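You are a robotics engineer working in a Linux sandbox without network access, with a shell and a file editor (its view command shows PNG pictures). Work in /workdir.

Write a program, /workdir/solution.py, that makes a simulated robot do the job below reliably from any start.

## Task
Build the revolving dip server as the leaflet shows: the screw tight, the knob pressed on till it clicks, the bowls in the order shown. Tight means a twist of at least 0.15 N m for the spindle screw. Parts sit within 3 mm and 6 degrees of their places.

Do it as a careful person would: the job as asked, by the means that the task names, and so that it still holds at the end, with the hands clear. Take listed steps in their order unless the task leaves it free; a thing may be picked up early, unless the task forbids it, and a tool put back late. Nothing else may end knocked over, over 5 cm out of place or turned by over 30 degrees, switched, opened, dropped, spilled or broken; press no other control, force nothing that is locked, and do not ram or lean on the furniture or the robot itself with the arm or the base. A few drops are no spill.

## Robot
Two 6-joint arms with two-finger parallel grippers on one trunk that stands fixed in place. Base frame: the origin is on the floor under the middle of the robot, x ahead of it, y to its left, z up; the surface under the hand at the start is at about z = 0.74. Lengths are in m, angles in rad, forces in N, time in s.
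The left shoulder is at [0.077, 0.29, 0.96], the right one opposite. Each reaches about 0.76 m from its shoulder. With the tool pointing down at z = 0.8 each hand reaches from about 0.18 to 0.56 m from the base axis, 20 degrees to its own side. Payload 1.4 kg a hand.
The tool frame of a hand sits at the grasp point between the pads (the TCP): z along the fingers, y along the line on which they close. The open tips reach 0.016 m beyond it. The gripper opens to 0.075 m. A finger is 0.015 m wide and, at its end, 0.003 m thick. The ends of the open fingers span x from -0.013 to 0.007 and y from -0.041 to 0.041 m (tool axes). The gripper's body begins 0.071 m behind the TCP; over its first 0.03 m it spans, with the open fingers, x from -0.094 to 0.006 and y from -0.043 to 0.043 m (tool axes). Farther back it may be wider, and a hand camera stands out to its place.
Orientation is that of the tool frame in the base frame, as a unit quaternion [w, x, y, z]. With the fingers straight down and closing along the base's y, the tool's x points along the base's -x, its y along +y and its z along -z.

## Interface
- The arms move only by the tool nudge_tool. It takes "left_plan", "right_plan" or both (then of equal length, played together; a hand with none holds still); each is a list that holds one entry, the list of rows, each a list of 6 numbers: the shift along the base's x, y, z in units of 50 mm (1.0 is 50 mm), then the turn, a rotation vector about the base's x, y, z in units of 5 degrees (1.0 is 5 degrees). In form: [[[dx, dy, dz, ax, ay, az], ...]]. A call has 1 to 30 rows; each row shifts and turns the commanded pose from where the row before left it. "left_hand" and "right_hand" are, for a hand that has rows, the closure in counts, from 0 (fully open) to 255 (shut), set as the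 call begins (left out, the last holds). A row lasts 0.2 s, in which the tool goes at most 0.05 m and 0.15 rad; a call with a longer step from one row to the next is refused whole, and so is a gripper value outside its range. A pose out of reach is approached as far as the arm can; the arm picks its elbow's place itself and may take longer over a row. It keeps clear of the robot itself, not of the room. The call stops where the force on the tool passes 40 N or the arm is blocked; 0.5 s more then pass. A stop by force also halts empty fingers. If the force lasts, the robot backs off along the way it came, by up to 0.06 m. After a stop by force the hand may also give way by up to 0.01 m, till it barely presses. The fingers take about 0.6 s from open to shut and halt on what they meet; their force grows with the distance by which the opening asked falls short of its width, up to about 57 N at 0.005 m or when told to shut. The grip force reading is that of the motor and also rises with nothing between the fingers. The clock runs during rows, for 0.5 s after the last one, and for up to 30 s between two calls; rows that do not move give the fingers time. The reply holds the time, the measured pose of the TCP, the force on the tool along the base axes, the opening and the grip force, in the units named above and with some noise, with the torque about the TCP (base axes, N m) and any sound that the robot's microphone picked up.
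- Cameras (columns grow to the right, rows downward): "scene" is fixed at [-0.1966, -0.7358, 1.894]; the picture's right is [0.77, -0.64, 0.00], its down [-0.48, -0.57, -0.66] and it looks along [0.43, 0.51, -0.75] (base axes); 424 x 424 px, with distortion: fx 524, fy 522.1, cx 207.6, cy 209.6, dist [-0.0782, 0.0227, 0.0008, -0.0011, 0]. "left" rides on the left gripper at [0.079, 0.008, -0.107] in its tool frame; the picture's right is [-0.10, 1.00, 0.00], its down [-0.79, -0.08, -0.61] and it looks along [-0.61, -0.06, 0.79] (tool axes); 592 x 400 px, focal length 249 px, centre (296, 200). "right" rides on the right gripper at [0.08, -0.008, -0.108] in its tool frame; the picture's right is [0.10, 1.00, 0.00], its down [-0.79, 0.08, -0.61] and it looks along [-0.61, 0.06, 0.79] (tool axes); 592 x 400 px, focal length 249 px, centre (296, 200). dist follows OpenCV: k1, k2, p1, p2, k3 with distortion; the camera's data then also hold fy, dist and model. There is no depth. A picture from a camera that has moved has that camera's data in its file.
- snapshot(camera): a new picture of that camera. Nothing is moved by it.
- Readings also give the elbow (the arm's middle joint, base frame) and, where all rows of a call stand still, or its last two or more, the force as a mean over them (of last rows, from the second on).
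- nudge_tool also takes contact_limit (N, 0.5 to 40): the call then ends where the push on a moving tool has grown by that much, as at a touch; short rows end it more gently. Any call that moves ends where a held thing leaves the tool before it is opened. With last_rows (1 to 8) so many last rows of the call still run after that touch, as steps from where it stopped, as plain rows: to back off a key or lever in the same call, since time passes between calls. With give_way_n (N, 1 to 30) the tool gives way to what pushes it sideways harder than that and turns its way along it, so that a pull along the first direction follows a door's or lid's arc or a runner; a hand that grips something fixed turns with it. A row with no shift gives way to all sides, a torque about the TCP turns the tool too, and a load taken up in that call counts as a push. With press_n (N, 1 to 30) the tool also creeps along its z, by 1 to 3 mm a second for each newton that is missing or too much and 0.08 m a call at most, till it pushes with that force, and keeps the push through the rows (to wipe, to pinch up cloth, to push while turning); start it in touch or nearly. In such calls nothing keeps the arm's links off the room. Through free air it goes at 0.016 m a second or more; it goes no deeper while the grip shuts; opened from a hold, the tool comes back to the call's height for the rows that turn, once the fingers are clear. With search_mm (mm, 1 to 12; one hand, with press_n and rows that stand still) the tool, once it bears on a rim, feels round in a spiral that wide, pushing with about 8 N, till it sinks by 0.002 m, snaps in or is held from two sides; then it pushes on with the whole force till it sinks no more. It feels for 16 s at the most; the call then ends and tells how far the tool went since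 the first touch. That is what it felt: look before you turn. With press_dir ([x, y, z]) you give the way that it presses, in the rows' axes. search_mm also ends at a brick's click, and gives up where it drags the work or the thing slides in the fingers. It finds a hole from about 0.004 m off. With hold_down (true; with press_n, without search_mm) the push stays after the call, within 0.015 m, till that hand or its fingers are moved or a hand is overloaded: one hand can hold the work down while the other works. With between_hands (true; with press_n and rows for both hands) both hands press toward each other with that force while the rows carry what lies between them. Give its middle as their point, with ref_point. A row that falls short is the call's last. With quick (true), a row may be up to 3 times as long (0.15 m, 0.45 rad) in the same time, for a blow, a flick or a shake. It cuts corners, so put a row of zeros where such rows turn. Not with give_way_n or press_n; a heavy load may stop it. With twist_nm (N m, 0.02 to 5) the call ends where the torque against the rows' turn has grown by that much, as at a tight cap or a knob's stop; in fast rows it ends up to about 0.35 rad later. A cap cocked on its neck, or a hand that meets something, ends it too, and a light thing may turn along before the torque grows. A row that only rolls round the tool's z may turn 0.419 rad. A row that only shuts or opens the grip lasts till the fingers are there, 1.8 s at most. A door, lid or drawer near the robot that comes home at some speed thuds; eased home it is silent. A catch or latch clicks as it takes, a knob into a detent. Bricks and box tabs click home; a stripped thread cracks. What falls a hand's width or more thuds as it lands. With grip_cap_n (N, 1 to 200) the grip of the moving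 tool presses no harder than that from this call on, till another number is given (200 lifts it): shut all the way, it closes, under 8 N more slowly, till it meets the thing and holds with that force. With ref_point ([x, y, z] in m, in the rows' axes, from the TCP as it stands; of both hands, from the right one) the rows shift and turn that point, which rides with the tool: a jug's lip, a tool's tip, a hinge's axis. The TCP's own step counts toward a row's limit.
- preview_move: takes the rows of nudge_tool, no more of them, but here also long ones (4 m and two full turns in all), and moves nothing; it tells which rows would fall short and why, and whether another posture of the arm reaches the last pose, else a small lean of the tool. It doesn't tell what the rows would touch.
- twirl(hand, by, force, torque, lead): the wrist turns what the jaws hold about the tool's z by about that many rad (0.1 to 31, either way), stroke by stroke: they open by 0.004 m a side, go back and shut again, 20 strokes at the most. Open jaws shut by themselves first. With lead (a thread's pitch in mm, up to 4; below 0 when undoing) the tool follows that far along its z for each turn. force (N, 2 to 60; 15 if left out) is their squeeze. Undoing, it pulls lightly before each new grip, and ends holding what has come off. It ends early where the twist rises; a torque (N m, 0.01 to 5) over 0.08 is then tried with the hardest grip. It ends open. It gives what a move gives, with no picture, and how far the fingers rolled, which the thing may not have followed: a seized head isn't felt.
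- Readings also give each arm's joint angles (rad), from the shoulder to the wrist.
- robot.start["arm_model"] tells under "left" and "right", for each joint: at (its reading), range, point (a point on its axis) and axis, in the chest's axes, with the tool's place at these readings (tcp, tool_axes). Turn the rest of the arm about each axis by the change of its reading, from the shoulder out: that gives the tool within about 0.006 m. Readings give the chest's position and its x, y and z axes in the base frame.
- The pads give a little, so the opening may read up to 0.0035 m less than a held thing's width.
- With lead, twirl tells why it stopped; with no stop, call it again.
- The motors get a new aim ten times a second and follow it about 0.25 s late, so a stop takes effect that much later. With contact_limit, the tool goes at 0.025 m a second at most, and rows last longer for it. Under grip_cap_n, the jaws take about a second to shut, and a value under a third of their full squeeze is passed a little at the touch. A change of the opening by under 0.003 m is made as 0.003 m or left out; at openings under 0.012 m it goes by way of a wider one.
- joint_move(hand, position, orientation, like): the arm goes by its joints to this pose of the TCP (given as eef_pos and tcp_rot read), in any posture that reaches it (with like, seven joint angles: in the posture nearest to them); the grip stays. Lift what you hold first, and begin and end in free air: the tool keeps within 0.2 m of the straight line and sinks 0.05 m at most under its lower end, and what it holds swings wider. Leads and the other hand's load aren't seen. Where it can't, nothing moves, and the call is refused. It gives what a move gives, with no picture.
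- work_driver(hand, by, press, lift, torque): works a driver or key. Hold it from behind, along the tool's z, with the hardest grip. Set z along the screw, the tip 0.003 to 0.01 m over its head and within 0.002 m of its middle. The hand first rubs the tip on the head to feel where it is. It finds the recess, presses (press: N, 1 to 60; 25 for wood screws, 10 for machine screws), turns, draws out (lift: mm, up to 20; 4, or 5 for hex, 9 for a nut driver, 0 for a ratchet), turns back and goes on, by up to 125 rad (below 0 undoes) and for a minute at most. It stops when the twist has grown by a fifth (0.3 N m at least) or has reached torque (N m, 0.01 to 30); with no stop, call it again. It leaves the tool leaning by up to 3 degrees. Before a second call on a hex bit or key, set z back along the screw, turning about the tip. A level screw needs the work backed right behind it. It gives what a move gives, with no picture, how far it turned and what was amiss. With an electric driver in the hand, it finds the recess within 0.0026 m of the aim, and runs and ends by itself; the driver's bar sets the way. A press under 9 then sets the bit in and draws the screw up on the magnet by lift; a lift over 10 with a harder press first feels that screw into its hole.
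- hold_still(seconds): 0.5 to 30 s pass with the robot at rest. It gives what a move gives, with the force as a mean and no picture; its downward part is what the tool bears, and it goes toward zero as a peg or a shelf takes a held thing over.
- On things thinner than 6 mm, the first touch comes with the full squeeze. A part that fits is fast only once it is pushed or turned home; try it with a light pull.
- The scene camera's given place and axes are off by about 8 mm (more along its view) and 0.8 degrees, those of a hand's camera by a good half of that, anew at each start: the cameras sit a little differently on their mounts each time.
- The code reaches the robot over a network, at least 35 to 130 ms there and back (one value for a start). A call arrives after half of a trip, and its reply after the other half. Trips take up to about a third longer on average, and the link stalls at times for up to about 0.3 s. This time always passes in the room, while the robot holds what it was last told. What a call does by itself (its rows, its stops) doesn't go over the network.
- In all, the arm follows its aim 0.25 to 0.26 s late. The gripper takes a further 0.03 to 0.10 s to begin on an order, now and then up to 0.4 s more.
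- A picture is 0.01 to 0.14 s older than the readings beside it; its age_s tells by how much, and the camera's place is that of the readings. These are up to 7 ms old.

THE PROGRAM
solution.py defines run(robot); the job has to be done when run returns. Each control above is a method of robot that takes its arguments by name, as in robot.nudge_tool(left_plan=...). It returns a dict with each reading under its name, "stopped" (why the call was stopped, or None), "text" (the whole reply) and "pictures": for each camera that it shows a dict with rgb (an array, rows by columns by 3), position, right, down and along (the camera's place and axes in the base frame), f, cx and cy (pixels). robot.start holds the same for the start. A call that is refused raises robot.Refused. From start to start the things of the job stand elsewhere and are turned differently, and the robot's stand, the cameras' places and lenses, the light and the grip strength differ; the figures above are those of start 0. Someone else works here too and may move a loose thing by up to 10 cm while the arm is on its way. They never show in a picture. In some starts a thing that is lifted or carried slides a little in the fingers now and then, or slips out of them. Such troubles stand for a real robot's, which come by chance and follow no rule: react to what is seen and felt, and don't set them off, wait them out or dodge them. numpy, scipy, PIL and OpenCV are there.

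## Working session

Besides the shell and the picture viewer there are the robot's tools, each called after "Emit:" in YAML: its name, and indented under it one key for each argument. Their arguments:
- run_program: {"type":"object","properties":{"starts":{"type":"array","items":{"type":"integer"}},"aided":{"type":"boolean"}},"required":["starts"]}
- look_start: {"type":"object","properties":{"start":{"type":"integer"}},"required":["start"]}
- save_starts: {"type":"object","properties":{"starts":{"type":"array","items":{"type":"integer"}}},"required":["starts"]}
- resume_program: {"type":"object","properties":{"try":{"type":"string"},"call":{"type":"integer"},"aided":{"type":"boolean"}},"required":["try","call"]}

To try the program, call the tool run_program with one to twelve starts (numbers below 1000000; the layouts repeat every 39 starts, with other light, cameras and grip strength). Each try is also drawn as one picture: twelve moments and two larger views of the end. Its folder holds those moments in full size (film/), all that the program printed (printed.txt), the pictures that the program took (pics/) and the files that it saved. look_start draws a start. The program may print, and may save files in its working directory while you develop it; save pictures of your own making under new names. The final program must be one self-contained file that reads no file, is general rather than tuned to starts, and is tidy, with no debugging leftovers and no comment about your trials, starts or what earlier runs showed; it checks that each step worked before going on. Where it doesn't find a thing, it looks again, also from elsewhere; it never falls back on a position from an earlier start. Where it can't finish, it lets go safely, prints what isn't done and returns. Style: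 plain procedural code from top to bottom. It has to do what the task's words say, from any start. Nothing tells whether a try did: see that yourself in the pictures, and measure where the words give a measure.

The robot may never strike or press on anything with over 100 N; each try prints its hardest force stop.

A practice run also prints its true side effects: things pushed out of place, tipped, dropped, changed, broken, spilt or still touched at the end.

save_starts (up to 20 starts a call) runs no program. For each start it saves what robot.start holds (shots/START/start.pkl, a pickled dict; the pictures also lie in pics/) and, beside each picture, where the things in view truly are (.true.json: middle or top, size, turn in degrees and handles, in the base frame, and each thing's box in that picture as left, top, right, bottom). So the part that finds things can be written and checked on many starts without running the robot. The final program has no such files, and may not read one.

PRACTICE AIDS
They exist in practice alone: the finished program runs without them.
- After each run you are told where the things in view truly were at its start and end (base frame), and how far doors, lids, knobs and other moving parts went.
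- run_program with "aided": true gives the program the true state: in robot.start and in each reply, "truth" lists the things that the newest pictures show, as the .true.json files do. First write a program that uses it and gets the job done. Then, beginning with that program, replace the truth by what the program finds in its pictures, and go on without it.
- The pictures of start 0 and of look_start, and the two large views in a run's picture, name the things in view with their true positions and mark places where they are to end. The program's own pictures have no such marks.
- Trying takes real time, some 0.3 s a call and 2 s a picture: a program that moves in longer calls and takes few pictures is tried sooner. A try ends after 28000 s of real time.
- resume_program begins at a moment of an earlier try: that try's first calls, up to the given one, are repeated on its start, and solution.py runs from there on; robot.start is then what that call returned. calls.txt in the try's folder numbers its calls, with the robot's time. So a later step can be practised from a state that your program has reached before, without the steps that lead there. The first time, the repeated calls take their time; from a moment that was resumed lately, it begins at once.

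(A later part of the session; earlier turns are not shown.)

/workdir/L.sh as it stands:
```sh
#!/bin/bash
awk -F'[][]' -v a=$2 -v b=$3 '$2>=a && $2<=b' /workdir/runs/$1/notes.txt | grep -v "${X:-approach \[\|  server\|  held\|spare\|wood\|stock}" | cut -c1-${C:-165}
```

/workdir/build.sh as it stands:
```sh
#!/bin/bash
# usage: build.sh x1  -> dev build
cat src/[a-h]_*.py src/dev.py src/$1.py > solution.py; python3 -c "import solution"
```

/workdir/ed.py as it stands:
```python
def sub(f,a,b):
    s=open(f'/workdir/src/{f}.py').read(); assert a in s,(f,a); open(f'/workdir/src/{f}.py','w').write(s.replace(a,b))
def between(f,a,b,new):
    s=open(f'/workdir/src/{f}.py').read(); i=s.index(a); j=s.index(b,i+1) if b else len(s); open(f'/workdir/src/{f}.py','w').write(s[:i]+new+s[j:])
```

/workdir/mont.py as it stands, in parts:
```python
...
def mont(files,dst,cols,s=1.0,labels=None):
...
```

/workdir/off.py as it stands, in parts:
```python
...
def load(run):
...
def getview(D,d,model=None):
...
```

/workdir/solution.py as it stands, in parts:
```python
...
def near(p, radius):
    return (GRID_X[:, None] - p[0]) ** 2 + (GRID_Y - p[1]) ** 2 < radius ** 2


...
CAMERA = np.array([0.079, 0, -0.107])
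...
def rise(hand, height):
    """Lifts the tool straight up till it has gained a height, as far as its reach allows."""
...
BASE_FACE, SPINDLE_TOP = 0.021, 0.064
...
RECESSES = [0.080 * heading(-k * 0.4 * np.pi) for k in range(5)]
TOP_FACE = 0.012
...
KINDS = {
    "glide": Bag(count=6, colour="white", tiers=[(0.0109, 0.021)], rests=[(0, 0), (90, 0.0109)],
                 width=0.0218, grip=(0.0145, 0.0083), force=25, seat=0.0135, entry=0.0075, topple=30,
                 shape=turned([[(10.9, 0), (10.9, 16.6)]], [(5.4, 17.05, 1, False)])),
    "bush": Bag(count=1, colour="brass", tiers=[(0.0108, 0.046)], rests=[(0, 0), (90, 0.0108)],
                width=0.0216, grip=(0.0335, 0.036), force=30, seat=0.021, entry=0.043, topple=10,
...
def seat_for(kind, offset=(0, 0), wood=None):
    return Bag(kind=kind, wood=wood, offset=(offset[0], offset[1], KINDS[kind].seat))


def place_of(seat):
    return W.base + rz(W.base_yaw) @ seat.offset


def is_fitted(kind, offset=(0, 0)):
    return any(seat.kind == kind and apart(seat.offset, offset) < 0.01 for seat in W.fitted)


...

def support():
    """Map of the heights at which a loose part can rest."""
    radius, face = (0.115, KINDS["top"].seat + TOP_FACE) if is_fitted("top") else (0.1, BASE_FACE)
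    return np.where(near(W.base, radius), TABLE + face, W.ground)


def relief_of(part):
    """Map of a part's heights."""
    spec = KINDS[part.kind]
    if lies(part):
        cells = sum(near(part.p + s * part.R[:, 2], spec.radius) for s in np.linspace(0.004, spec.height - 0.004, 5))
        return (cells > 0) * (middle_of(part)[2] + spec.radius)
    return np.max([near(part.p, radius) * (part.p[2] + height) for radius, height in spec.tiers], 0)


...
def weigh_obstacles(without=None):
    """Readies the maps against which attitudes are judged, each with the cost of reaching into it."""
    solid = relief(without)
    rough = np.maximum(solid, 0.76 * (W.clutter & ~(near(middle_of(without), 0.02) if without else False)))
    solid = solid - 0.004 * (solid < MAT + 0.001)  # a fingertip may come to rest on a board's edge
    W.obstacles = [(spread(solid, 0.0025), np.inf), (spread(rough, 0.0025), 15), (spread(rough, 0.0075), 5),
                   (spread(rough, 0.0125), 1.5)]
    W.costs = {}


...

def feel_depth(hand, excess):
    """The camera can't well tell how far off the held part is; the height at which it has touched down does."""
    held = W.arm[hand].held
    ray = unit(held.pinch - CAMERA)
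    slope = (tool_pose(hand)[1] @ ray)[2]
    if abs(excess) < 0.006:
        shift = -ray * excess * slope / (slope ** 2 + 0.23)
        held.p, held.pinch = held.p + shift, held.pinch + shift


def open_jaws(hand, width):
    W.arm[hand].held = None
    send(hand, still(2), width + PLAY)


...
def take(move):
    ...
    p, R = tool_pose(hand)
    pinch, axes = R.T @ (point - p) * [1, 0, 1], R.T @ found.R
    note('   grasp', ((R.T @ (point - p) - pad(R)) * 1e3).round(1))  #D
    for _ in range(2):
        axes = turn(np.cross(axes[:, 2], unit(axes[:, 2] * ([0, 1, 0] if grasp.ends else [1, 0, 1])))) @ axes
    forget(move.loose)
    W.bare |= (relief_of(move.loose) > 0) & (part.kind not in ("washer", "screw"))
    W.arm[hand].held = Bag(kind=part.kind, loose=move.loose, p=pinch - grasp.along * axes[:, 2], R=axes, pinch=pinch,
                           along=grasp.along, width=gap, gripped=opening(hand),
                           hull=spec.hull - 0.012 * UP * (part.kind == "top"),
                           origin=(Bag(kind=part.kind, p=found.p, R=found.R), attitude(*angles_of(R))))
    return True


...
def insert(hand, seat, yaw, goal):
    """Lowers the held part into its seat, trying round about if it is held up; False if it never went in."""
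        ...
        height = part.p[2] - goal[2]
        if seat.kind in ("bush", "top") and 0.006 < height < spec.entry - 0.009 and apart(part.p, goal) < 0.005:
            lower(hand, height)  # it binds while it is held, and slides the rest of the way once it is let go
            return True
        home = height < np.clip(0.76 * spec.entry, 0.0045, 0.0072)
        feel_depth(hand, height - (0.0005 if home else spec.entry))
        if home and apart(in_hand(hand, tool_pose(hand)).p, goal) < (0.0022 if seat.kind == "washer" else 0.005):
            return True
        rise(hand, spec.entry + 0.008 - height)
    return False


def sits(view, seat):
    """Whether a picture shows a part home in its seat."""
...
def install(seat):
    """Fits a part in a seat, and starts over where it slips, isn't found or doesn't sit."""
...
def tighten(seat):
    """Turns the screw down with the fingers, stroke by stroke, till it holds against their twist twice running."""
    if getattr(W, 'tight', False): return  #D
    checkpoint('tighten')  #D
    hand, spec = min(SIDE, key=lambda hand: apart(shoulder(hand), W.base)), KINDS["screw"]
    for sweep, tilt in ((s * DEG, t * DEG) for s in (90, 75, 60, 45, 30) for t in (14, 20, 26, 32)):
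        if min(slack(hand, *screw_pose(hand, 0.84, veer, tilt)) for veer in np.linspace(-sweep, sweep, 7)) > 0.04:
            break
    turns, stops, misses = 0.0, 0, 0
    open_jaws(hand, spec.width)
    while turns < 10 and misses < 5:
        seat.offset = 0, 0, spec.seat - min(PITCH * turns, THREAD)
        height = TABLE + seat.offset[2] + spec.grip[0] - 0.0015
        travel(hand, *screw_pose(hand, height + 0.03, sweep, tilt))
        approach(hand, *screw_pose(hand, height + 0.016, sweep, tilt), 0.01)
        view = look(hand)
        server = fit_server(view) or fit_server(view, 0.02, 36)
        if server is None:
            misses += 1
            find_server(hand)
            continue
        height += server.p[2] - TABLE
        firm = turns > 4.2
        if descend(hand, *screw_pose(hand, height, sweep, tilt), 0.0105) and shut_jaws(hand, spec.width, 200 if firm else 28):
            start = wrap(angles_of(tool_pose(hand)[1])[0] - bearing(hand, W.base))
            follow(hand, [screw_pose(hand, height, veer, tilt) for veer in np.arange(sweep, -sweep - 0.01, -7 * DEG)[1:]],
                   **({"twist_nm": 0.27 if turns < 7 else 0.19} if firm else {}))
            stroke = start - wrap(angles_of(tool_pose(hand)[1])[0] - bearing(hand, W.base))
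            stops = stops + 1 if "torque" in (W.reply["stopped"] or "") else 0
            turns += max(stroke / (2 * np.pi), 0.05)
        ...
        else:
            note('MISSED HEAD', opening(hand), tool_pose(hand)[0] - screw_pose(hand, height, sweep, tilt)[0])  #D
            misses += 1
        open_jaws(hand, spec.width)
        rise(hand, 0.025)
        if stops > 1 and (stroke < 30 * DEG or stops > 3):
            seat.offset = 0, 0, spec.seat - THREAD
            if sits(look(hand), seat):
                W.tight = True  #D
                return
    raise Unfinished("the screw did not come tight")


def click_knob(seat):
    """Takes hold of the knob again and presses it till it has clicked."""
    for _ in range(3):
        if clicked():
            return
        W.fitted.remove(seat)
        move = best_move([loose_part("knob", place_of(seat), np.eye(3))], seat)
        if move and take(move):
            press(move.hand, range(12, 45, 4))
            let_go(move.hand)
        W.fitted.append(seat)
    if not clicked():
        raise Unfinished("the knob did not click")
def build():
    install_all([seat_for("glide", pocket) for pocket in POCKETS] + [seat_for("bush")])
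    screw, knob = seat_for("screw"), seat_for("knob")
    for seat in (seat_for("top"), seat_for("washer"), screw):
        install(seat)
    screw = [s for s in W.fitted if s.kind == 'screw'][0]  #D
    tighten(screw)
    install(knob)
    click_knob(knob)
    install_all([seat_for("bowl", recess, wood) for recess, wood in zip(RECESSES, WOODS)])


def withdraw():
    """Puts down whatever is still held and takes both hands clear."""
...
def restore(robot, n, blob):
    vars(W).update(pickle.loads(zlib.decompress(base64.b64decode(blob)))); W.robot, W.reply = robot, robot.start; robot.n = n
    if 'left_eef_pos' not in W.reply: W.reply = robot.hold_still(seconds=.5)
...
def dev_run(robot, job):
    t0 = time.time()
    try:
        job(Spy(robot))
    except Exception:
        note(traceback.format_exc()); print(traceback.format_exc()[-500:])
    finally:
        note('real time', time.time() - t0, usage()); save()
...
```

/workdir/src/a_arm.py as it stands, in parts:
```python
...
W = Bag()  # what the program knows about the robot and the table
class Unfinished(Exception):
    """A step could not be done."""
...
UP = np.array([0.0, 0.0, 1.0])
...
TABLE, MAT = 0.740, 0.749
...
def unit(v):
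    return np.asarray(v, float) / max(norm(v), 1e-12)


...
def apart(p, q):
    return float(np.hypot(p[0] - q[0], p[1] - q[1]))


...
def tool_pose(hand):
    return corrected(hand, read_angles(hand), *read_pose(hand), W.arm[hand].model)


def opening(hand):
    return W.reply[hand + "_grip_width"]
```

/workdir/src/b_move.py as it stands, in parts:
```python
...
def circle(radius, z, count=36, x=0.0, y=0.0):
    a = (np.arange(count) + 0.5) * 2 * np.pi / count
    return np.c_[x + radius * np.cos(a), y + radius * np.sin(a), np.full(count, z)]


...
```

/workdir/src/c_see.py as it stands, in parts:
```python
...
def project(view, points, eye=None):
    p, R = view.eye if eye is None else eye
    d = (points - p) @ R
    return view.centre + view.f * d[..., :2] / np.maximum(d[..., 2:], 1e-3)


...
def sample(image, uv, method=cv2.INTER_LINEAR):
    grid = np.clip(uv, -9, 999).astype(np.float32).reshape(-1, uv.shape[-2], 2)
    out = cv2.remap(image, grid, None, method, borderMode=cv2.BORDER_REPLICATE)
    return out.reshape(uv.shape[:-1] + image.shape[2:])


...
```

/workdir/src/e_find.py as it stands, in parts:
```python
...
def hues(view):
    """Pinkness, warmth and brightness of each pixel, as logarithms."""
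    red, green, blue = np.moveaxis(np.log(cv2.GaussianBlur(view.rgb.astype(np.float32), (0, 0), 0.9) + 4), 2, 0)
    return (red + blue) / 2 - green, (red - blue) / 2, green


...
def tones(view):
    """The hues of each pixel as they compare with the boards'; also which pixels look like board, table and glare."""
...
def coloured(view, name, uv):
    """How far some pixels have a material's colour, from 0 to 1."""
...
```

```bash
cd /workdir && python3 - <<'E'
from ed import *
between('g_act','def feel_depth','def open_jaws','''def feel_depth(hand, excess):
    """The camera can't well tell how far off a small held part is; the height at which it has touched down does."""
    held = W.arm[hand].held
    ray = unit(held.pinch - CAMERA)
    slope = (tool_pose(hand)[1] @ ray)[2]
    if abs(excess) < 0.006 and KINDS[held.kind].radius < 0.02:
        felt = np.clip(held.felt - excess * slope / (slope ** 2 + 0.23), -0.004, 0.004)
        shift = ray * (felt - held.felt)
        held.p, held.pinch, held.felt = held.p + shift, held.pinch + shift, felt


''')
sub('g_act',"along=grasp.along, width=gap, gripped=opening(hand),","along=grasp.along, width=gap, gripped=opening(hand), felt=0.0,")
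sub('g_act',"""        rise(hand, spec.entry + 0.008 - height)
    return False
""","""        rise(hand, spec.entry + 0.008 - height)
        if seat.kind == "screw" and apart(part.p, goal + offset) > 0.004:
            return False  # it has been levered round in the fingers and has to be taken anew
    return False
""")
between('f_plan','def support','def relief_of','''def support():
    """Map of the heights at which a loose part can rest."""
    if not is_fitted("top"):
        return np.where(near(W.base, 0.1), TABLE + BASE_FACE, W.ground)
    recesses = sum(near(place_of(seat_for("bowl", recess)), 0.0216) for recess in RECESSES)
    face = np.where(recesses, KINDS["bowl"].seat, KINDS["top"].seat + TOP_FACE)
    return np.where(near(W.base, 0.115), TABLE + face, W.ground)


''')
sub('f_plan',"""    solid = solid - 0.004 * (solid < MAT + 0.001)  # a fingertip may come to rest on a board's edge
""","""    rims = (solid < MAT + 0.001) | is_fitted("top") & (solid == support())
    solid = solid - 0.005 * rims  # a fingertip may come to rest on the edge of a board or a recess
""")
sub('h_job','''    """Turns the screw down with the fingers, stroke by stroke, till it holds against their twist twice running."""
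    if getattr(W, 'tight', False): return  #D
''','''    """Turns the screw down with the fingers till it holds against their twist twice running; False if it isn't there."""
    if getattr(W, 'tight', False): return True  #D
''')
sub('h_job',"turns, stops, misses = 0.0, 0, 0","turns, stops, misses, absent = 0.0, 0, 0, 0")
sub('h_job',"""            misses += 1
        open_jaws(hand, spec.width)
        rise(hand, 0.025)
""","""            misses, absent = misses + 1, absent + (opening(hand) < 0.003)
        open_jaws(hand, spec.width)
        rise(hand, 0.025)
        if absent > 1:
            return False
""")
sub('h_job',"""                W.tight = True  #D
                return
    raise Unfinished("the screw did not come tight")
""",'''                W.tight = True  #D
                return True
    raise Unfinished("the screw did not come tight")


def fasten():
    """Sets the screw in and tightens it; starts over if it has fallen out."""
    for _ in range(3):
        seat = seat_for("screw")
        install(seat)
        seat = [s for s in W.fitted if s.kind == 'screw'][0]  #D
        if tighten(seat):
            return
        W.fitted.remove(seat)
        W.stale = True
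    raise Unfinished("the screw did not stay in the spindle")
''')
between('h_job','    screw, knob = seat_for("screw"), seat_for("knob")','    install(knob)','''    install(seat_for("top"))
    install(seat_for("washer"))
    fasten()
    knob = seat_for("knob")
''')
E
cat > rs.py <<'E'
# python3 rs.py RUN checkpoint_index -> src/xr.py (resume from a checkpoint)
import sys,pickle,base64,os
sys.path.insert(0,'.')
import solution
import __main__
D=pickle.load(open('runs/%s/log.pkl'%sys.argv[1],'rb'))
n,label,blob=D['check'][int(sys.argv[2])]
open('src/xr.py','w').write('''def job(robot):
    restore(robot, %d, %r)
    try:
        build()
        print("The dip server is built.")
    except Unfinished as trouble:
        print("Not done:", trouble)
    withdraw()
def run(robot): dev_run(robot, job)
'''%(n,base64.b64encode(blob).decode()))
print(n,label,len(blob))
E
./build.sh xf && python3 rs.py 027_start83 11 && ./build.sh xr; sed -n 549,553p runs/027_start83/calls.txt | cut -c1-100; grep -n "^Bag\|Bag =" -A3 src/a_arm.py | head
```

```text
551 tighten 10447
549 752.6 s nudge_tool
550 753.3 s nudge_tool
551 753.4 s snapshot
552 754.5 s nudge_tool
553 760.1 s nudge_tool
```

Emit:
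resume_program:
  try: "027_start83"
  call: 551
  aided: true

```text
start 83: the program ran to its end; ended at 1572 s after 505 calls; force stops 0; side effects: none; picture: runs/028_start83/film.png
truly, at the start (base frame, m): server base middle [0.516, 0.113, 0.772], turned -26.0 degrees; ball glide middle [0.493, 0.32, 0.759], turned -5.0 degrees; ball glide middle [0.626, 0.359, 0.759], turned 165.0 degrees; ball glide middle [0.397, 0.334, 0.759], turned -65.0 degrees; ball glide middle [0.542, 0.333, 0.759], turned 69.0 degrees; ball glide middle [0.457, 0.325, 0.759], turned -88.0 degrees; ball glide middle [0.471, 0.276, 0.759], turned 170.0 degrees; spindle bush middle [0.349, -0.276, 0.772], turned 76.0 degrees; server top middle [0.482, 0.478, 0.765], turned 90.0 degrees; stepped washer middle [0.365, -0.162, 0.759], turned -88.0 degrees; walnut dip bowl middle [0.426, -0.115, 0.764], turned 178.0 degrees; cherry dip bowl middle [0.626, -0.262, 0.764], turned 95.0 degrees; purpleheart dip bowl middle [0.543, -0.298, 0.764], turned 177.0 degrees; oak dip bowl middle [0.461, -0.319, 0.764], turned -88.0 degrees; padauk dip bowl middle [0.585, -0.189, 0.764], turned 91.0 degrees; spindle screw middle [0.37, -0.124, 0.754], turned -178.0 degrees
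truly, at the end (base frame, m): server base middle [0.405, 0.059, 0.772], turned -23.0 degrees; server top middle [0.405, 0.059, 0.791], turned 40.0 degrees; walnut dip bowl middle [0.479, 0.09, 0.796], turned -152.0 degrees; cherry dip bowl middle [0.4, 0.139, 0.796], turned 135.0 degrees; purpleheart dip bowl middle [0.328, 0.079, 0.796], turned -140.0 degrees; oak dip bowl middle [0.363, -0.008, 0.796], turned 31.0 degrees; padauk dip bowl middle [0.456, -0.001, 0.796], turned 149.0 degrees; dome knob middle [0.405, 0.059, 0.815], turned -74.0 degrees; blue tee hex key middle [0.445, -0.239, 0.797], turned -88.0 degrees; first server parts board middle [0.48, 0.4, 0.744], turned -90.0 degrees; second server parts board middle [0.491, -0.187, 0.764], turned -88.0 degrees
The dip server is built.
```

```bash
cd /workdir; ./build.sh xf; ./L.sh 028_start83 551 800 | grep -v "refind [0-9]\|lowered left\|lowered right" | cut -c1-150 | head -50; N=60 python3 rep.py '028*' | cut -c1-420
```

```text
[551] ===== 0 tighten t=753 mem 97 cpu 1
[561] MISSED HEAD 0.0000 [-0.0023  0.0018 -0.0036]
[571] MISSED HEAD 0.0000 [-0.0007 -0.     -0.0016]
[574] ===== 1 screw t=787 mem 116 cpu 1
[574] SEARCH screw
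[632] ===== 2 listed t=862 mem 301 cpu 17
[632] move screw left 10.0 [0.39 0.08 0.79] [-43.  45.  60. -35.   0.] None
[638]    refind screw err [5.4 0.3 0.4] tilt 79 79 z [0.782, 0.803]
[644]    shut left [370.6 101.5 803.6] F [-1.0, 0.5, 1.0] w 0.0119 gf 21.4000
[644]    grasp [-0.1 -0.7 -0.2]
[648]    lifted screw err [5.2 0.5 1. ] tilt 78 78 z [0.804, 0.825]
[655]    hover screw err [ 3.1  2.2 -1.3] tilt 2 1 z [0.818, 0.845] believed [ 0.4 -0.4 15.8] true [ 0.   0.1 17.2]
[659]    lowered screw err [ 3.6  2.5 -1. ] tilt 0 1 z [0.803, 0.829] believed [ 0.7 -0.7  0.2] true [0.  0.1 1.2]
[664]    sits 0.82 18 0.00 [-0.5 -0.1  1.7] [ 0.006  0.006 -0.   ]
[664]    released screw err [ 3.6  2.5 -0.7] tilt 0 1 z [0.803, 0.829]
[664] ===== 3 tighten t=920 mem 301 cpu 18
[675] stroke 175 0.49 [-0.03, 0.03, 0.01] 0.0119 26.4000 [(82.0, [0.803, 0.829]), (-23.0, [0.74, 0.804])]
[686] stroke 175 0.97 [0.03, 0.0, 0.06] 0.0119 25.9000 [(-93.0, [0.802, 0.828]), (-23.0, [0.74, 0.804])]
[698] stroke 175 1.45 [0.06, 0.0, 0.06] 0.0119 25.3000 [(94.0, [0.801, 0.827]), (-23.0, [0.74, 0.804])]
[709] stroke 175 1.94 [0.06, 0.02, 0.07] 0.0119 26.5000 [(-80.0, [0.801, 0.827]), (-23.0, [0.74, 0.804])]
[720] stroke 175 2.43 [-0.02, -0.04, 0.1] 0.0119 26.4000 [(104.0, [0.8, 0.826]), (-23.0, [0.74, 0.804])]
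[731] stroke 175 2.91 [0.0, 0.04, 0.04] 0.0119 26.7000 [(-73.0, [0.8, 0.826]), (-23.0, [0.74, 0.804])]
[742] stroke 174 3.39 [0.04, 0.12, 0.05] 0.0122 27.5000 [(112.0, [0.799, 0.825]), (-23.0, [0.74, 0.804])]
[753] stroke 175 3.88 [0.06, 0.11, 0.07] 0.0122 26.9000 [(-64.0, [0.798, 0.824]), (-23.0, [0.74, 0.804])]
[766] stroke 175 4.36 [0.01, 0.07, 0.07] 0.0122 27.3000 [(123.0, [0.798, 0.824]), (-23.0, [0.74, 0.804])]
[779] stroke 175 4.85 [0.07, -0.06, 0.08] 0.0119 54.2000 [(-48.0, [0.797, 0.823]), (-23.0, [0.74, 0.804])]
[792] stroke 174 5.33 [-0.02, 0.06, 0.06] 0.0115 53.9000 [(139.0, [0.797, 0.823]), (-23.0, [0.74, 0.804])]
028_start83 | The dip server is built. | [1056] 26s strokes ['105', '47', '53', '53'] 6.05 snap
     561:MISSED HEAD 0.0000 [-0.0023 0.0018 -0.0036]; 571:MISSED HEAD 0.0000 [-0.0007 -0. -0.0016]; 574:SEARCH screw 
```

Emit:
run_program:
  starts: [47,49,51,53,55,57,59]
  aided: true

```text
start 47: the program ran to its end; ended at 1382 s after 887 calls; force stops 0; side effects: none; picture: runs/029_start47/film.png
truly, at the start (base frame, m): server base middle [0.418, 0.06, 0.772], turned -19.0 degrees; ball glide middle [0.232, 0.481, 0.759], turned -12.0 degrees; ball glide middle [0.302, 0.34, 0.759], turned 29.0 degrees; ball glide middle [0.314, 0.287, 0.759], turned 153.0 degrees; ball glide middle [0.308, 0.46, 0.759], turned 57.0 degrees; ball glide middle [0.291, 0.418, 0.759], turned 176.0 degrees; ball glide middle [0.249, 0.213, 0.759], turned -83.0 degrees; spindle bush middle [0.448, -0.136, 0.772], turned -58.0 degrees; server top middle [0.466, 0.383, 0.765], turned 95.0 degrees; stepped washer middle [0.255, -0.21, 0.759], turned -90.0 degrees; walnut dip bowl middle [0.433, -0.219, 0.764], turned 99.0 degrees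; cherry dip bowl middle [0.292, -0.142, 0.764], turned 20.0 degrees; purpleheart dip bowl middle [0.493, -0.368, 0.764], turned -155.0 degrees; oak dip bowl middle [0.404, -0.359, 0.764], turned -36.0 degrees; padauk dip bowl middle [0.505, -0.245, 0.764], turned -90.0 degrees; spindle screw middle [0.318, -0.217, 0.754], turned -139.0 degrees
truly, at the end (base frame, m): server base middle [0.418, 0.06, 0.772], turned -19.0 degrees; server top middle [0.418, 0.06, 0.791], turned 51.0 degrees; walnut dip bowl middle [0.486, 0.105, 0.796], turned 159.0 degrees; cherry dip bowl middle [0.398, 0.138, 0.796], turned 49.0 degrees; purpleheart dip bowl middle [0.339, 0.066, 0.796], turned -69.0 degrees; oak dip bowl middle [0.39, -0.014, 0.796], turned 21.0 degrees; padauk dip bowl middle [0.481, 0.01, 0.796], turned -49.0 degrees; dome knob middle [0.418, 0.06, 0.815], turned -178.0 degrees; blue tee hex key middle [0.332, -0.29, 0.797], turned -90.0 degrees; first server parts board middle [0.38, 0.35, 0.744], turned -90.0 degrees; second server parts board middle [0.38, -0.24, 0.764], turned -90.0 degrees
The dip server is built.

start 49: the program ran to its end; ended at 1639 s after 1134 calls; force stops 0; side effects: none; picture: runs/029_start49/film.png
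truly, at the start (base frame, m): server base middle [0.507, 0.111, 0.772], turned 91.0 degrees; ball glide middle [0.4, 0.512, 0.759], turned -81.0 degrees; ball glide middle [0.408, 0.465, 0.759], turned -35.0 degrees; ball glide middle [0.419, 0.399, 0.759], turned -81.0 degrees; ball glide middle [0.429, 0.342, 0.759], turned -81.0 degrees; ball glide middle [0.438, 0.285, 0.759], turned -81.0 degrees; ball glide middle [0.493, 0.291, 0.759], turned -81.0 degrees; spindle bush middle [0.443, -0.063, 0.772], turned 121.0 degrees; server top middle [0.592, 0.433, 0.765], turned -81.0 degrees; stepped washer middle [0.405, -0.16, 0.759], turned -90.0 degrees; walnut dip bowl middle [0.543, -0.165, 0.764], turned -168.0 degrees; cherry dip bowl middle [0.687, -0.275, 0.764], turned -160.0 degrees; purpleheart dip bowl middle [0.655, -0.105, 0.764], turned -90.0 degrees; oak dip bowl middle [0.588, -0.307, 0.764], turned 21.0 degrees; padauk dip bowl middle [0.655, -0.195, 0.764], turned -90.0 degrees; spindle screw middle [0.453, -0.114, 0.754], turned 102.0 degrees
truly, at the end (base frame, m): server base middle [0.426, 0.066, 0.772], turned 106.0 degrees; server top middle [0.425, 0.066, 0.791], turned -126.0 degrees; stepped washer middle [0.426, 0.066, 0.81], turned -68.0 degrees; walnut dip bowl middle [0.45, 0.143, 0.796], turned -33.0 degrees; cherry dip bowl middle [0.361, 0.113, 0.796], turned -100.0 degrees; purpleheart dip bowl middle [0.361, 0.019, 0.796], turned -60.0 degrees; oak dip bowl middle [0.45, -0.009, 0.796], turned 34.0 degrees; padauk dip bowl middle [0.506, 0.068, 0.796], turned -45.0 degrees; spindle screw middle [0.426, 0.066, 0.809], turned -29.0 degrees; dome knob middle [0.425, 0.066, 0.814], turned 114.0 degrees; blue tee hex key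 middle [0.482, -0.24, 0.797], turned -90.0 degrees; first server parts board middle [0.555, 0.421, 0.744], turned -81.0 degrees; second server parts board middle [0.53, -0.19, 0.764], turned -90.0 degrees
The dip server is built.

start 51: the program ran to its end; ended at 1408 s after 933 calls; force stops 0; side effects: none; picture: runs/029_start51/film.png
truly, at the start (base frame, m): server base middle [0.471, 0.06, 0.772], turned -12.0 degrees; ball glide middle [0.221, 0.338, 0.759], turned 52.0 degrees; ball glide middle [0.264, 0.355, 0.759], turned 86.0 degrees; ball glide middle [0.277, 0.286, 0.759], turned -3.0 degrees; ball glide middle [0.242, 0.292, 0.759], turned -90.0 degrees; ball glide middle [0.242, 0.235, 0.759], turned -90.0 degrees; ball glide middle [0.225, 0.434, 0.759], turned 161.0 degrees; spindle bush middle [0.25, -0.103, 0.772], turned 39.0 degrees; server top middle [0.423, 0.447, 0.765], turned -99.0 degrees; stepped washer middle [0.255, -0.21, 0.759], turned -90.0 degrees; walnut dip bowl middle [0.42, -0.245, 0.764], turned -90.0 degrees; cherry dip bowl middle [0.505, -0.335, 0.764], turned -90.0 degrees; purpleheart dip bowl middle [0.536, -0.161, 0.764], turned 62.0 degrees; oak dip bowl middle [0.408, -0.367, 0.764], turned -68.0 degrees; padauk dip bowl middle [0.505, -0.245, 0.764], turned -90.0 degrees; spindle screw middle [0.386, -0.19, 0.754], turned 110.0 degrees
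truly, at the end (base frame, m): server base middle [0.417, 0.057, 0.772], turned 5.0 degrees; server top middle [0.418, 0.058, 0.791], turned -137.0 degrees; stepped washer middle [0.417, 0.057, 0.81], turned -143.0 degrees; walnut dip bowl middle [0.457, 0.128, 0.796], turned 30.0 degrees; cherry dip bowl middle [0.363, 0.116, 0.796], turned -60.0 degrees; purpleheart dip bowl middle [0.345, 0.024, 0.796], turned 90.0 degrees; oak dip bowl middle [0.428, -0.021, 0.796], turned -43.0 degrees; padauk dip bowl middle [0.496, 0.042, 0.796], turned -45.0 degrees; spindle screw middle [0.417, 0.057, 0.809], turned -51.0 degrees; dome knob middle [0.418, 0.058, 0.814], turned -22.0 degrees; blue tee hex key middle [0.332, -0.29, 0.797], turned -90.0 degrees; first server parts board middle [0.38, 0.35, 0.744], turned -90.0 degrees; second server parts board middle [0.38, -0.24, 0.764], turned -90.0 degrees
The dip server is built.

start 53: the program ran to its end; ended at 1885 s after 1372 calls; force stops 0; side effects: none; picture: runs/029_start53/film.png
truly, at the start (base frame, m): server base middle [0.403, 0.096, 0.772], turned 75.0 degrees; ball glide middle [0.324, 0.517, 0.759], turned -85.0 degrees; ball glide middle [0.34, 0.449, 0.759], turned -165.0 degrees; ball glide middle [0.359, 0.397, 0.759], turned -163.0 degrees; ball glide middle [0.338, 0.345, 0.759], turned -85.0 degrees; ball glide middle [0.343, 0.288, 0.759], turned -85.0 degrees; ball glide middle [0.398, 0.289, 0.759], turned -85.0 degrees; spindle bush middle [0.362, -0.09, 0.772], turned 86.0 degrees; server top middle [0.54, 0.508, 0.765], turned 147.0 degrees; stepped washer middle [0.304, -0.158, 0.759], turned -93.0 degrees; walnut dip bowl middle [0.472, -0.272, 0.764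], turned 166.0 degrees; cherry dip bowl middle [0.548, -0.294, 0.764], turned -93.0 degrees; purpleheart dip bowl middle [0.29, -0.092, 0.764], turned -78.0 degrees; oak dip bowl middle [0.308, -0.307, 0.764], turned 29.0 degrees; padauk dip bowl middle [0.552, -0.205, 0.764], turned -93.0 degrees; spindle screw middle [0.418, -0.146, 0.754], turned 54.0 degrees
truly, at the end (base frame, m): server base middle [0.402, 0.098, 0.772], turned 76.0 degrees; ball glide middle [0.42, 0.165, 0.764], turned 33.0 degrees; ball glide middle [0.452, 0.049, 0.764], turned 135.0 degrees; ball glide middle [0.352, 0.146, 0.764], turned -157.0 degrees; ball glide middle [0.335, 0.079, 0.764], turned -145.0 degrees; ball glide middle [0.385, 0.03, 0.764], turned -129.0 degrees; ball glide middle [0.47, 0.117, 0.764], turned -102.0 degrees; spindle bush middle [0.402, 0.097, 0.784], turned 55.0 degrees; server top middle [0.54, 0.508, 0.765], turned 147.0 degrees; stepped washer middle [0.304, -0.158, 0.759], turned -93.0 degrees; walnut dip bowl middle [0.472, -0.272, 0.764], turned 166.0 degrees; cherry dip bowl middle [0.548, -0.294, 0.764], turned -93.0 degrees; purpleheart dip bowl middle [0.29, -0.092, 0.764], turned -78.0 degrees; oak dip bowl middle [0.308, -0.307, 0.764], turned 29.0 degrees; padauk dip bowl middle [0.552, -0.205, 0.764], turned -93.0 degrees; spindle screw middle [0.418, -0.146, 0.754], turned 54.0 degrees
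Not done: the glides did not stay in their places

start 55: the program ran to its end; ended at 1329 s after 869 calls; force stops 0; side effects: none; picture: runs/029_start55/film.png
truly, at the start (base frame, m): server base middle [0.485, 0.029, 0.772], turned -172.0 degrees; ball glide middle [0.349, 0.408, 0.759], turned 150.0 degrees; ball glide middle [0.508, 0.22, 0.759], turned -87.0 degrees; ball glide middle [0.354, 0.287, 0.759], turned 178.0 degrees; ball glide middle [0.365, 0.248, 0.759], turned -85.0 degrees; ball glide middle [0.37, 0.191, 0.759], turned -85.0 degrees; ball glide middle [0.425, 0.192, 0.759], turned -85.0 degrees; spindle bush middle [0.411, -0.157, 0.772], turned -93.0 degrees; server top middle [0.557, 0.398, 0.765], turned -166.0 degrees; stepped washer middle [0.356, -0.255, 0.759], turned -90.0 degrees; walnut dip bowl middle [0.521, -0.292, 0.764], turned -90.0 degrees; cherry dip bowl middle [0.605, -0.382, 0.764], turned -90.0 degrees; purpleheart dip bowl middle [0.327, -0.19, 0.764], turned -27.0 degrees; oak dip bowl middle [0.363, -0.402, 0.764], turned 132.0 degrees; padauk dip bowl middle [0.606, -0.292, 0.764], turned -90.0 degrees; spindle screw middle [0.472, -0.264, 0.754], turned 52.0 degrees
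truly, at the end (base frame, m): server base middle [0.43, 0.049, 0.772], turned -158.0 degrees; server top middle [0.431, 0.049, 0.791], turned 150.0 degrees; stepped washer middle [0.431, 0.049, 0.81], turned -69.0 degrees; walnut dip bowl middle [0.471, 0.119, 0.796], turned 29.0 degrees; cherry dip bowl middle [0.376, 0.109, 0.796], turned -16.0 degrees; purpleheart dip bowl middle [0.358, 0.016, 0.796], turned -11.0 degrees; oak dip bowl middle [0.439, -0.031, 0.796], turned -152.0 degrees; padauk dip bowl middle [0.508, 0.033, 0.796], turned -45.0 degrees; spindle screw middle [0.43, 0.049, 0.809], turned 11.0 degrees; dome knob middle [0.431, 0.049, 0.815], turned 133.0 degrees; blue tee hex key middle [0.432, -0.336, 0.797], turned -90.0 degrees; second server parts board middle [0.481, -0.286, 0.764], turned -90.0 degrees; first server parts board middle [0.498, 0.317, 0.744], turned -85.0 degrees
The dip server is built.

start 57: the program ran to its end; ended at 1320 s after 881 calls; force stops 0; side effects: none; picture: runs/029_start57/film.png
truly, at the start (base frame, m): server base middle [0.536, 0.13, 0.772], turned -86.0 degrees; ball glide middle [0.408, 0.514, 0.759], turned 165.0 degrees; ball glide middle [0.399, 0.472, 0.759], turned -82.0 degrees; ball glide middle [0.407, 0.415, 0.759], turned -82.0 degrees; ball glide middle [0.422, 0.377, 0.759], turned 42.0 degrees; ball glide middle [0.429, 0.28, 0.759], turned -20.0 degrees; ball glide middle [0.478, 0.306, 0.759], turned -82.0 degrees; spindle bush middle [0.375, -0.106, 0.772], turned 135.0 degrees; server top middle [0.58, 0.445, 0.765], turned -82.0 degrees; stepped washer middle [0.405, -0.16, 0.759], turned -90.0 degrees; walnut dip bowl middle [0.57, -0.195, 0.764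], turned -90.0 degrees; cherry dip bowl middle [0.488, -0.052, 0.764], turned 39.0 degrees; purpleheart dip bowl middle [0.671, -0.093, 0.764], turned -88.0 degrees; oak dip bowl middle [0.57, -0.285, 0.764], turned -90.0 degrees; padauk dip bowl middle [0.655, -0.195, 0.764], turned -90.0 degrees; spindle screw middle [0.419, -0.112, 0.754], turned 165.0 degrees
truly, at the end (base frame, m): server base middle [0.427, 0.092, 0.772], turned -70.0 degrees; server top middle [0.426, 0.093, 0.791], turned -125.0 degrees; stepped washer middle [0.427, 0.093, 0.81], turned -79.0 degrees; walnut dip bowl middle [0.449, 0.17, 0.796], turned 12.0 degrees; cherry dip bowl middle [0.361, 0.139, 0.796], turned 9.0 degrees; purpleheart dip bowl middle [0.363, 0.045, 0.796], turned -58.0 degrees; oak dip bowl middle [0.452, 0.018, 0.796], turned -60.0 degrees; padauk dip bowl middle [0.506, 0.094, 0.796], turned -41.0 degrees; spindle screw middle [0.427, 0.092, 0.809], turned -43.0 degrees; dome knob middle [0.426, 0.093, 0.815], turned -164.0 degrees; blue tee hex key middle [0.482, -0.24, 0.797], turned -90.0 degrees; first server parts board middle [0.544, 0.434, 0.744], turned -82.0 degrees; second server parts board middle [0.53, -0.19, 0.764], turned -90.0 degrees
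The dip server is built.

start 59: the program ran to its end; ended at 1392 s after 924 calls; force stops 0; side effects: none; picture: runs/029_start59/film.png
truly, at the start (base frame, m): server base middle [0.494, -0.011, 0.772], turned -86.0 degrees; ball glide middle [0.389, 0.33, 0.759], turned -28.0 degrees; ball glide middle [0.407, 0.223, 0.759], turned -144.0 degrees; ball glide middle [0.429, 0.296, 0.759], turned -14.0 degrees; ball glide middle [0.434, 0.405, 0.759], turned 131.0 degrees; ball glide middle [0.338, 0.237, 0.759], turned 144.0 degrees; ball glide middle [0.393, 0.183, 0.759], turned -93.0 degrees; spindle bush middle [0.441, -0.166, 0.772], turned 14.0 degrees; server top middle [0.575, 0.282, 0.765], turned -2.0 degrees; stepped washer middle [0.353, -0.254, 0.759], turned -93.0 degrees; walnut dip bowl middle [0.477, -0.243, 0.764], turned 12.0 degrees; cherry dip bowl middle [0.597, -0.416, 0.764], turned 129.0 degrees; purpleheart dip bowl middle [0.639, -0.198, 0.764], turned 95.0 degrees; oak dip bowl middle [0.511, -0.388, 0.764], turned -93.0 degrees; padauk dip bowl middle [0.6, -0.303, 0.764], turned -93.0 degrees; spindle screw middle [0.348, -0.349, 0.754], turned 106.0 degrees
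truly, at the end (base frame, m): server base middle [0.417, 0.041, 0.772], turned -87.0 degrees; server top middle [0.418, 0.042, 0.791], turned -33.0 degrees; stepped washer middle [0.418, 0.041, 0.81], turned -71.0 degrees; walnut dip bowl middle [0.414, 0.122, 0.796], turned 103.0 degrees; cherry dip bowl middle [0.341, 0.063, 0.796], turned 174.0 degrees; purpleheart dip bowl middle [0.375, -0.025, 0.796], turned 121.0 degrees; oak dip bowl middle [0.468, -0.02, 0.796], turned -67.0 degrees; padauk dip bowl middle [0.492, 0.071, 0.796], turned -35.0 degrees; spindle screw middle [0.417, 0.041, 0.809], turned 4.0 degrees; dome knob middle [0.418, 0.042, 0.815], turned 25.0 degrees; blue tee hex key middle [0.425, -0.338, 0.797], turned -93.0 degrees; first server parts board middle [0.482, 0.296, 0.744], turned -93.0 degrees; second server parts board middle [0.476, -0.291, 0.764], turned -93.0 degrees; workshop drawing middle [0.34, 0.83, 0.88], its own corners [[0.428, 0.736, 0.88], [0.399, 0.944, 0.88], [0.252, 0.924, 0.88], [0.281, 0.716, 0.88]], 100% lying open
The dip server is built.
```

```bash
cd /workdir; N=60 python3 rep.py '029*' | cut -c1-520; X="approach" ./L.sh 029_start53 100 700 | grep "sits\|EMPTY\|=====\|SEARCH\|move\|stock" | cut -c1-130 | head -64
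```

```text
029_start47 | The dip server is built. | [887] 119s strokes ['174', '99', '58', '11'] 5.82 snap
     400:stage screw; 414:refind screw NONE; 414:SEARCH screw; 472:stage screw 
029_start49 | The dip server is built. | [1134] 96s strokes ['174', '101', '59', '13'] 5.83 snap
     117:dragged [0.4152 0.0659 0.74 ] [0.4141 0.067 0.; 331:retry glide; 448:stage screw; 901:retry bowl; 922:retry bowl; 947:retry bowl; 970:retry bowl; 979:retry bowl; 994:retry bowl; 1008:retry bowl; 1011:NOT IN bowl; 1061:retry bowl; 1070:retry bowl; 1090:retry bowl; 1104:retry bowl; 1125:retry bowl 
029_start51 | The dip server is built. | [933] 100s strokes ['91', '30', '32', '33'] 6.81 snap
     116:dragged [0.4153 0.0521 0.74 ] [0.4175 0.0483 0; 440:stage screw; 924:retry bowl 
029_start53 | Not done: the glides did not stay in their places | [1372] 252s strokes []  
     263:EMPTY [('glide', ([-0.035, -0.061, 0.014]))]; 263:SEARCH glide; 362:retry glide; 438:EMPTY [('glide', ([0.07 , 0. , 0.014])), ('gli; 438:SEARCH glide; 568:EMPTY [('glide', ([-0.07 , 0. , 0.014]))]; 568:SEARCH glide; 727:EMPTY [('glide', ([0.035, 0.061, 0.014])), ('g; 727:SEARCH glide; 823:NOT IN glide; 867:NOT IN glide; 910:NOT IN glide; 953:NOT IN glide; 1011:retry glide; 1022:retry glide; 1044:retry glide; 1048:NO WAY glide [([0.462 , 0.0438, 0.7608]), ([0.; 1048:SEARCH glide; 1146:EMPTY [('glide', ([-0.
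029_start55 | The dip server is built. | [869] 96s strokes ['174', '174', '71', '29'] 5.61 snap
     116:dragged [0.4163 0.0515 0.74 ] [0.4156 0.0433 0; 441:retry washer; 446:stage screw 
029_start57 | The dip server is built. | [881] 85s strokes ['60', '174', '29', '30'] 6.15 snap
     116:dragged [0.42 0.0963 0.74 ] [0.421 0.0935 0.74; 419:retry washer; 427:stage screw; 476:NOT IN screw 
029_start59 | The dip server is built. | [924] 91s strokes ['69', '31', '34', '37'] 5.81 snap
     117:dragged [0.4145 0.0452 0.74 ] [0.4139 0.0396 0; 443:stage screw; 490:NOT IN screw 
[104] stock [('bowl', ([ 0.564, -0.207,  0.748]), ''), ('screw', ([ 0.442, -0.149,  0.752]), 'lies'), ('bowl', ([ 0.301, -0.094,  
[104] ===== 0 listed t=142 mem 377 cpu 65
[104] ===== 1 glide t=142 mem 377 cpu 66
[104] move glide left 0.5 [0.408 0.29  0.749] [ -0.   5. -15.   5.   0.] None
[133]    sits 0.90 35 0.48 [ 0.1 -0.   2.1] [-0.01  -0.001 -0.   ]
[133] ===== 2 glide t=204 mem 377 cpu 67
[133] move glide left 0.0 [0.351 0.291 0.749] [ -0.   0. -15.   0.   0.] None
[163]    sits 0.92 36 0.44 [-0.2  0.4  1.4] [-0.005 -0.009 -0.001]
[163] ===== 3 glide t=239 mem 378 cpu 68
[163] move glide left 0.0 [0.367 0.397 0.749] [ 15.   0. -30.   0.   0.] None
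[194]    sits 0.79 31 0.51 [-0.9 -0.  -0.5] [-0.    -0.012 -0.001]
[194] ===== 4 glide t=277 mem 378 cpu 69
[194] move glide left 0.0 [0.347 0.345 0.749] [ 15.   0. -45.   0.   0.] None
[223]    sits 0.92 36 0.56 [ 0.1 -0.2  1.3] [ 0.001 -0.009  0.   ]
[223] ===== 5 glide t=313 mem 378 cpu 70
[223] move glide left 0.4 [0.334 0.517 0.749] [ -0.   5. -45.   5.   0.] None
[254]    sits 0.90 35 0.25 [-0.1 -0.2  1.7] [-0.008 -0.004  0.   ]
[257]    sits 0.97 30 0.06 [ 0.  -0.6  1.4] [ 0.001  0.001 -0.   ]
[260]    sits 1.00 37 0.18 [ 0.2 -0.4  1.4] [-0.002 -0.001  0.   ]
[263]    sits 0.97 29 0.08 [-0.2 -0.5  1.4] [ 0.005 -0.006  0.   ]
[263] EMPTY [('glide', ([-0.035, -0.061,  0.014]))]
[263] SEARCH glide
[321] stock [('bowl', ([ 0.565, -0.206,  0.748]), ''), ('bowl', ([ 0.301, -0.094,  0.748]), ''), ('bowl', ([ 0.561, -0.297,  0.748
[321] ===== 6 listed t=440 mem 379 cpu 95
[321] move glide left 0.1 [0.391 0.025 0.761] [-45.   5. -45.   5.   0.] None
[367]    sits 0.92 35 0.35 [ 0.2 -0.2  1.9] [-0.007  0.001 -0.001]
[367] ===== 7 glide t=512 mem 380 cpu 96
[367] move glide left 0.7 [0.349 0.448 0.749] [ 30.  10. -30.  10.   0.] None
[397]    sits 0.87 33 0.36 [-0.2  0.2  1.3] [ 0.001 -0.006 -0.001]
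[397] ===== 8 bush t=553 mem 380 cpu 97
[397] move bush left 4.2 [ 0.373 -0.092  0.748] [ -0.  20. -30.  20.   0.] None
[429]    sits 0.82 71 1.00 [ 0.1 -0.2  0. ] [ 0.    -0.01   0.002]
[432]    sits 1.00 30 0.06 [ 0.4 -0.4  1.7] [ 0.004 -0.001 -0.001]
[432]    sits 1.00 34 0.65 [-0.   0.5  1.1] [ 0.001 -0.008 -0.   ]
[432]    sits 1.00 41 0.03 [-0.5  0.1  0.5] [ 0.    -0.007  0.001]
[432]    sits 1.00 35 0.18 [-0.1  0.2  0.5] [-0.007 -0.003  0.   ]
[432]    sits 0.97 30 0.05 [ 0.3 -0.4  1.5] [0.001 0.003 0.   ]
[432]    sits 1.00 28 0.07 [ 0.  -0.3  1. ] [ 0.001 -0.    -0.001]
[432]    sits 0.68 42 0.69 [ 0.4 -0.2 -1. ] [ 0.016 -0.     0.002]
[435]    sits 1.00 29 0.08 [ 0.5 -0.3  1.7] [ 0.008 -0.002 -0.001]
[435]    sits 1.00 35 0.10 [-0.4  0.1  0.6] [ 0.002 -0.008 -0.001]
[435]    sits 1.00 39 0.00 [-0.1  0.4  0.3] [-0.006 -0.003  0.   ]
[435]    sits 1.00 37 0.17 [ 0.3 -0.4  1.3] [0.002 0.001 0.001]
[435]    sits 1.00 31 0.09 [ 0.  -0.   1.1] [-0.003 -0.011 -0.   ]
[438]    sits 1.00 35 0.09 [ 0.8 -0.2  1.5] [-0.002  0.001 -0.   ]
[438]    sits 1.00 37 0.63 [-0.3  0.2  1.7] [-0.002  0.002  0.001]
[438]    sits 1.00 31 0.09 [-0.2  0.1  0.8] [-0.007 -0.     0.001]
[438]    sits 0.97 29 0.07 [ 0.5 -0.6  1.4] [0.006 0.007 0.001]
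[438]    sits 1.00 30 0.08 [-0.1 -0.3  1.1] [-0.001 -0.001  0.   ]
[438] EMPTY [('glide', ([0.07 , 0.   , 0.014])), ('glide', ([-0.07 ,  0.   ,  0.014])), ('glide', ([-0.035, -0.061,  0.014])), ('g
[438] ===== 9 glide t=602 mem 380 cpu 99
[438] SEARCH glide
[496] stock [('screw', ([ 0.442, -0.149,  0.752]), 'lies'), ('bowl', ([ 0.299, -0.092,  0.748]), ''), ('washer', ([ 0.315, -0.16 ,
[496] ===== 10 listed t=677 mem 381 cpu 125
[496] move glide left 0.0 [0.427 0.156 0.761] [-15.   0. -15.   0.   0.] None
[528]    sits 0.92 36 0.56 [-0.1  0.3  1.9] [-0.011  0.001 -0.001]
[528] ===== 11 glide t=739 mem 381 cpu 126
[528] move glide left 0.1 [0.397 0.022 0.76 ] [-45.   5. -45.   5.   0.] None
[559]    sits 0.89 34 0.02 [-0.2 -0.   1.1] [-0.005 -0.006 -0.001]
[562]    sits 0.97 30 0.06 [ 0.2 -0.2  1. ] [ 0.     0.001 -0.   ]
[565]    sits 1.00 37 0.19 [ 0.1 -0.2  0.8] [-0.003 -0.001 -0.   ]
[568]    sits 0.97 29 0.06 [-0.4 -0.3  1.2] [ 0.004 -0.008  0.   ]
[568] EMPTY [('glide', ([-0.07 ,  0.   ,  0.014]))]
[568] SEARCH glide
```

```bash
cd /workdir && cat > wt.py <<'E'
from off import *
ims=[]
for r,n in [a.split(':') for a in sys.argv[1:]]:
    D=load(r); n=int(n); v=getview(D,n,D['by'][n]['model'])
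    uv=np.stack(np.meshgrid(np.arange(592.),np.arange(400.)),-1)
    m=coloured(v,'white',uv)
    pink,warm,light,board,table,glare=tones(v)
    c=project(v,W.base+0.03*UP).astype(int); sl=np.s_[max(c[1]-110,0):max(c[1]-110,0)+220,c[0]-130:c[0]+130]
    a=v.rgb[...,::-1].copy(); b=a.copy(); b[m>.5]=(0,0,255)
    ims+=[cv2.resize(x[sl],None,fx=2,fy=2) for x in (a,b)]
    print(r,W.arm[v.hand].tint)
    for s in W.fitted:
        if s.kind=='glide':
            q=project(v,place_of(s)+circle(0.008,0.0166,12)); print([np.median(sample(x.astype(np.float32),q)).round(3) for x in (pink,warm,light)],np.median(sample(v.rgb.astype(np.float32),q),0))
mont(ims,'v/a.png',4,1.0,['']*len(ims))
E
python3 wt.py 029_start53:432 026_start38:771 2>&1 | sed 's/np.float32//g'
```

```text
029_start53 [-0.0422  0.1188]
[(0.042), (0.055), (0.198)] [254.459  213.3584 178.5479]
[(0.047), (0.084), (0.294)] [183.7856 148.7212 121.7681]
[(0.046), (0.072), (0.064)] [238.4507 194.3398 161.6406]
[(0.025), (-0.01), (0.197)] [255.     233.1406 205.6587]
[(0.023), (-0.017), (0.358)] [255.     236.0801 209.3408]
[(0.025), (-0.017), (0.245)] [255.     237.0444 211.085 ]
026_start38 [-0.0709 -0.007 ]
[(0.067), (0.002), (0.081)] [246.0098 247.5161 248.0039]
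[(0.093), (0.217), (-0.985)] [78.9219 61.2227 50.2256]
[(0.054), (0.01), (0.49)] [159.4121 161.7354 158.479 ]
[(0.053), (-0.012), (0.557)] [245.8662 255.     255.    ]
[(0.048), (-0.022), (0.547)] [240.001 253.5   255.   ]
[(0.058), (-0.008), (0.216)] [247.2109 255.     255.    ]
```

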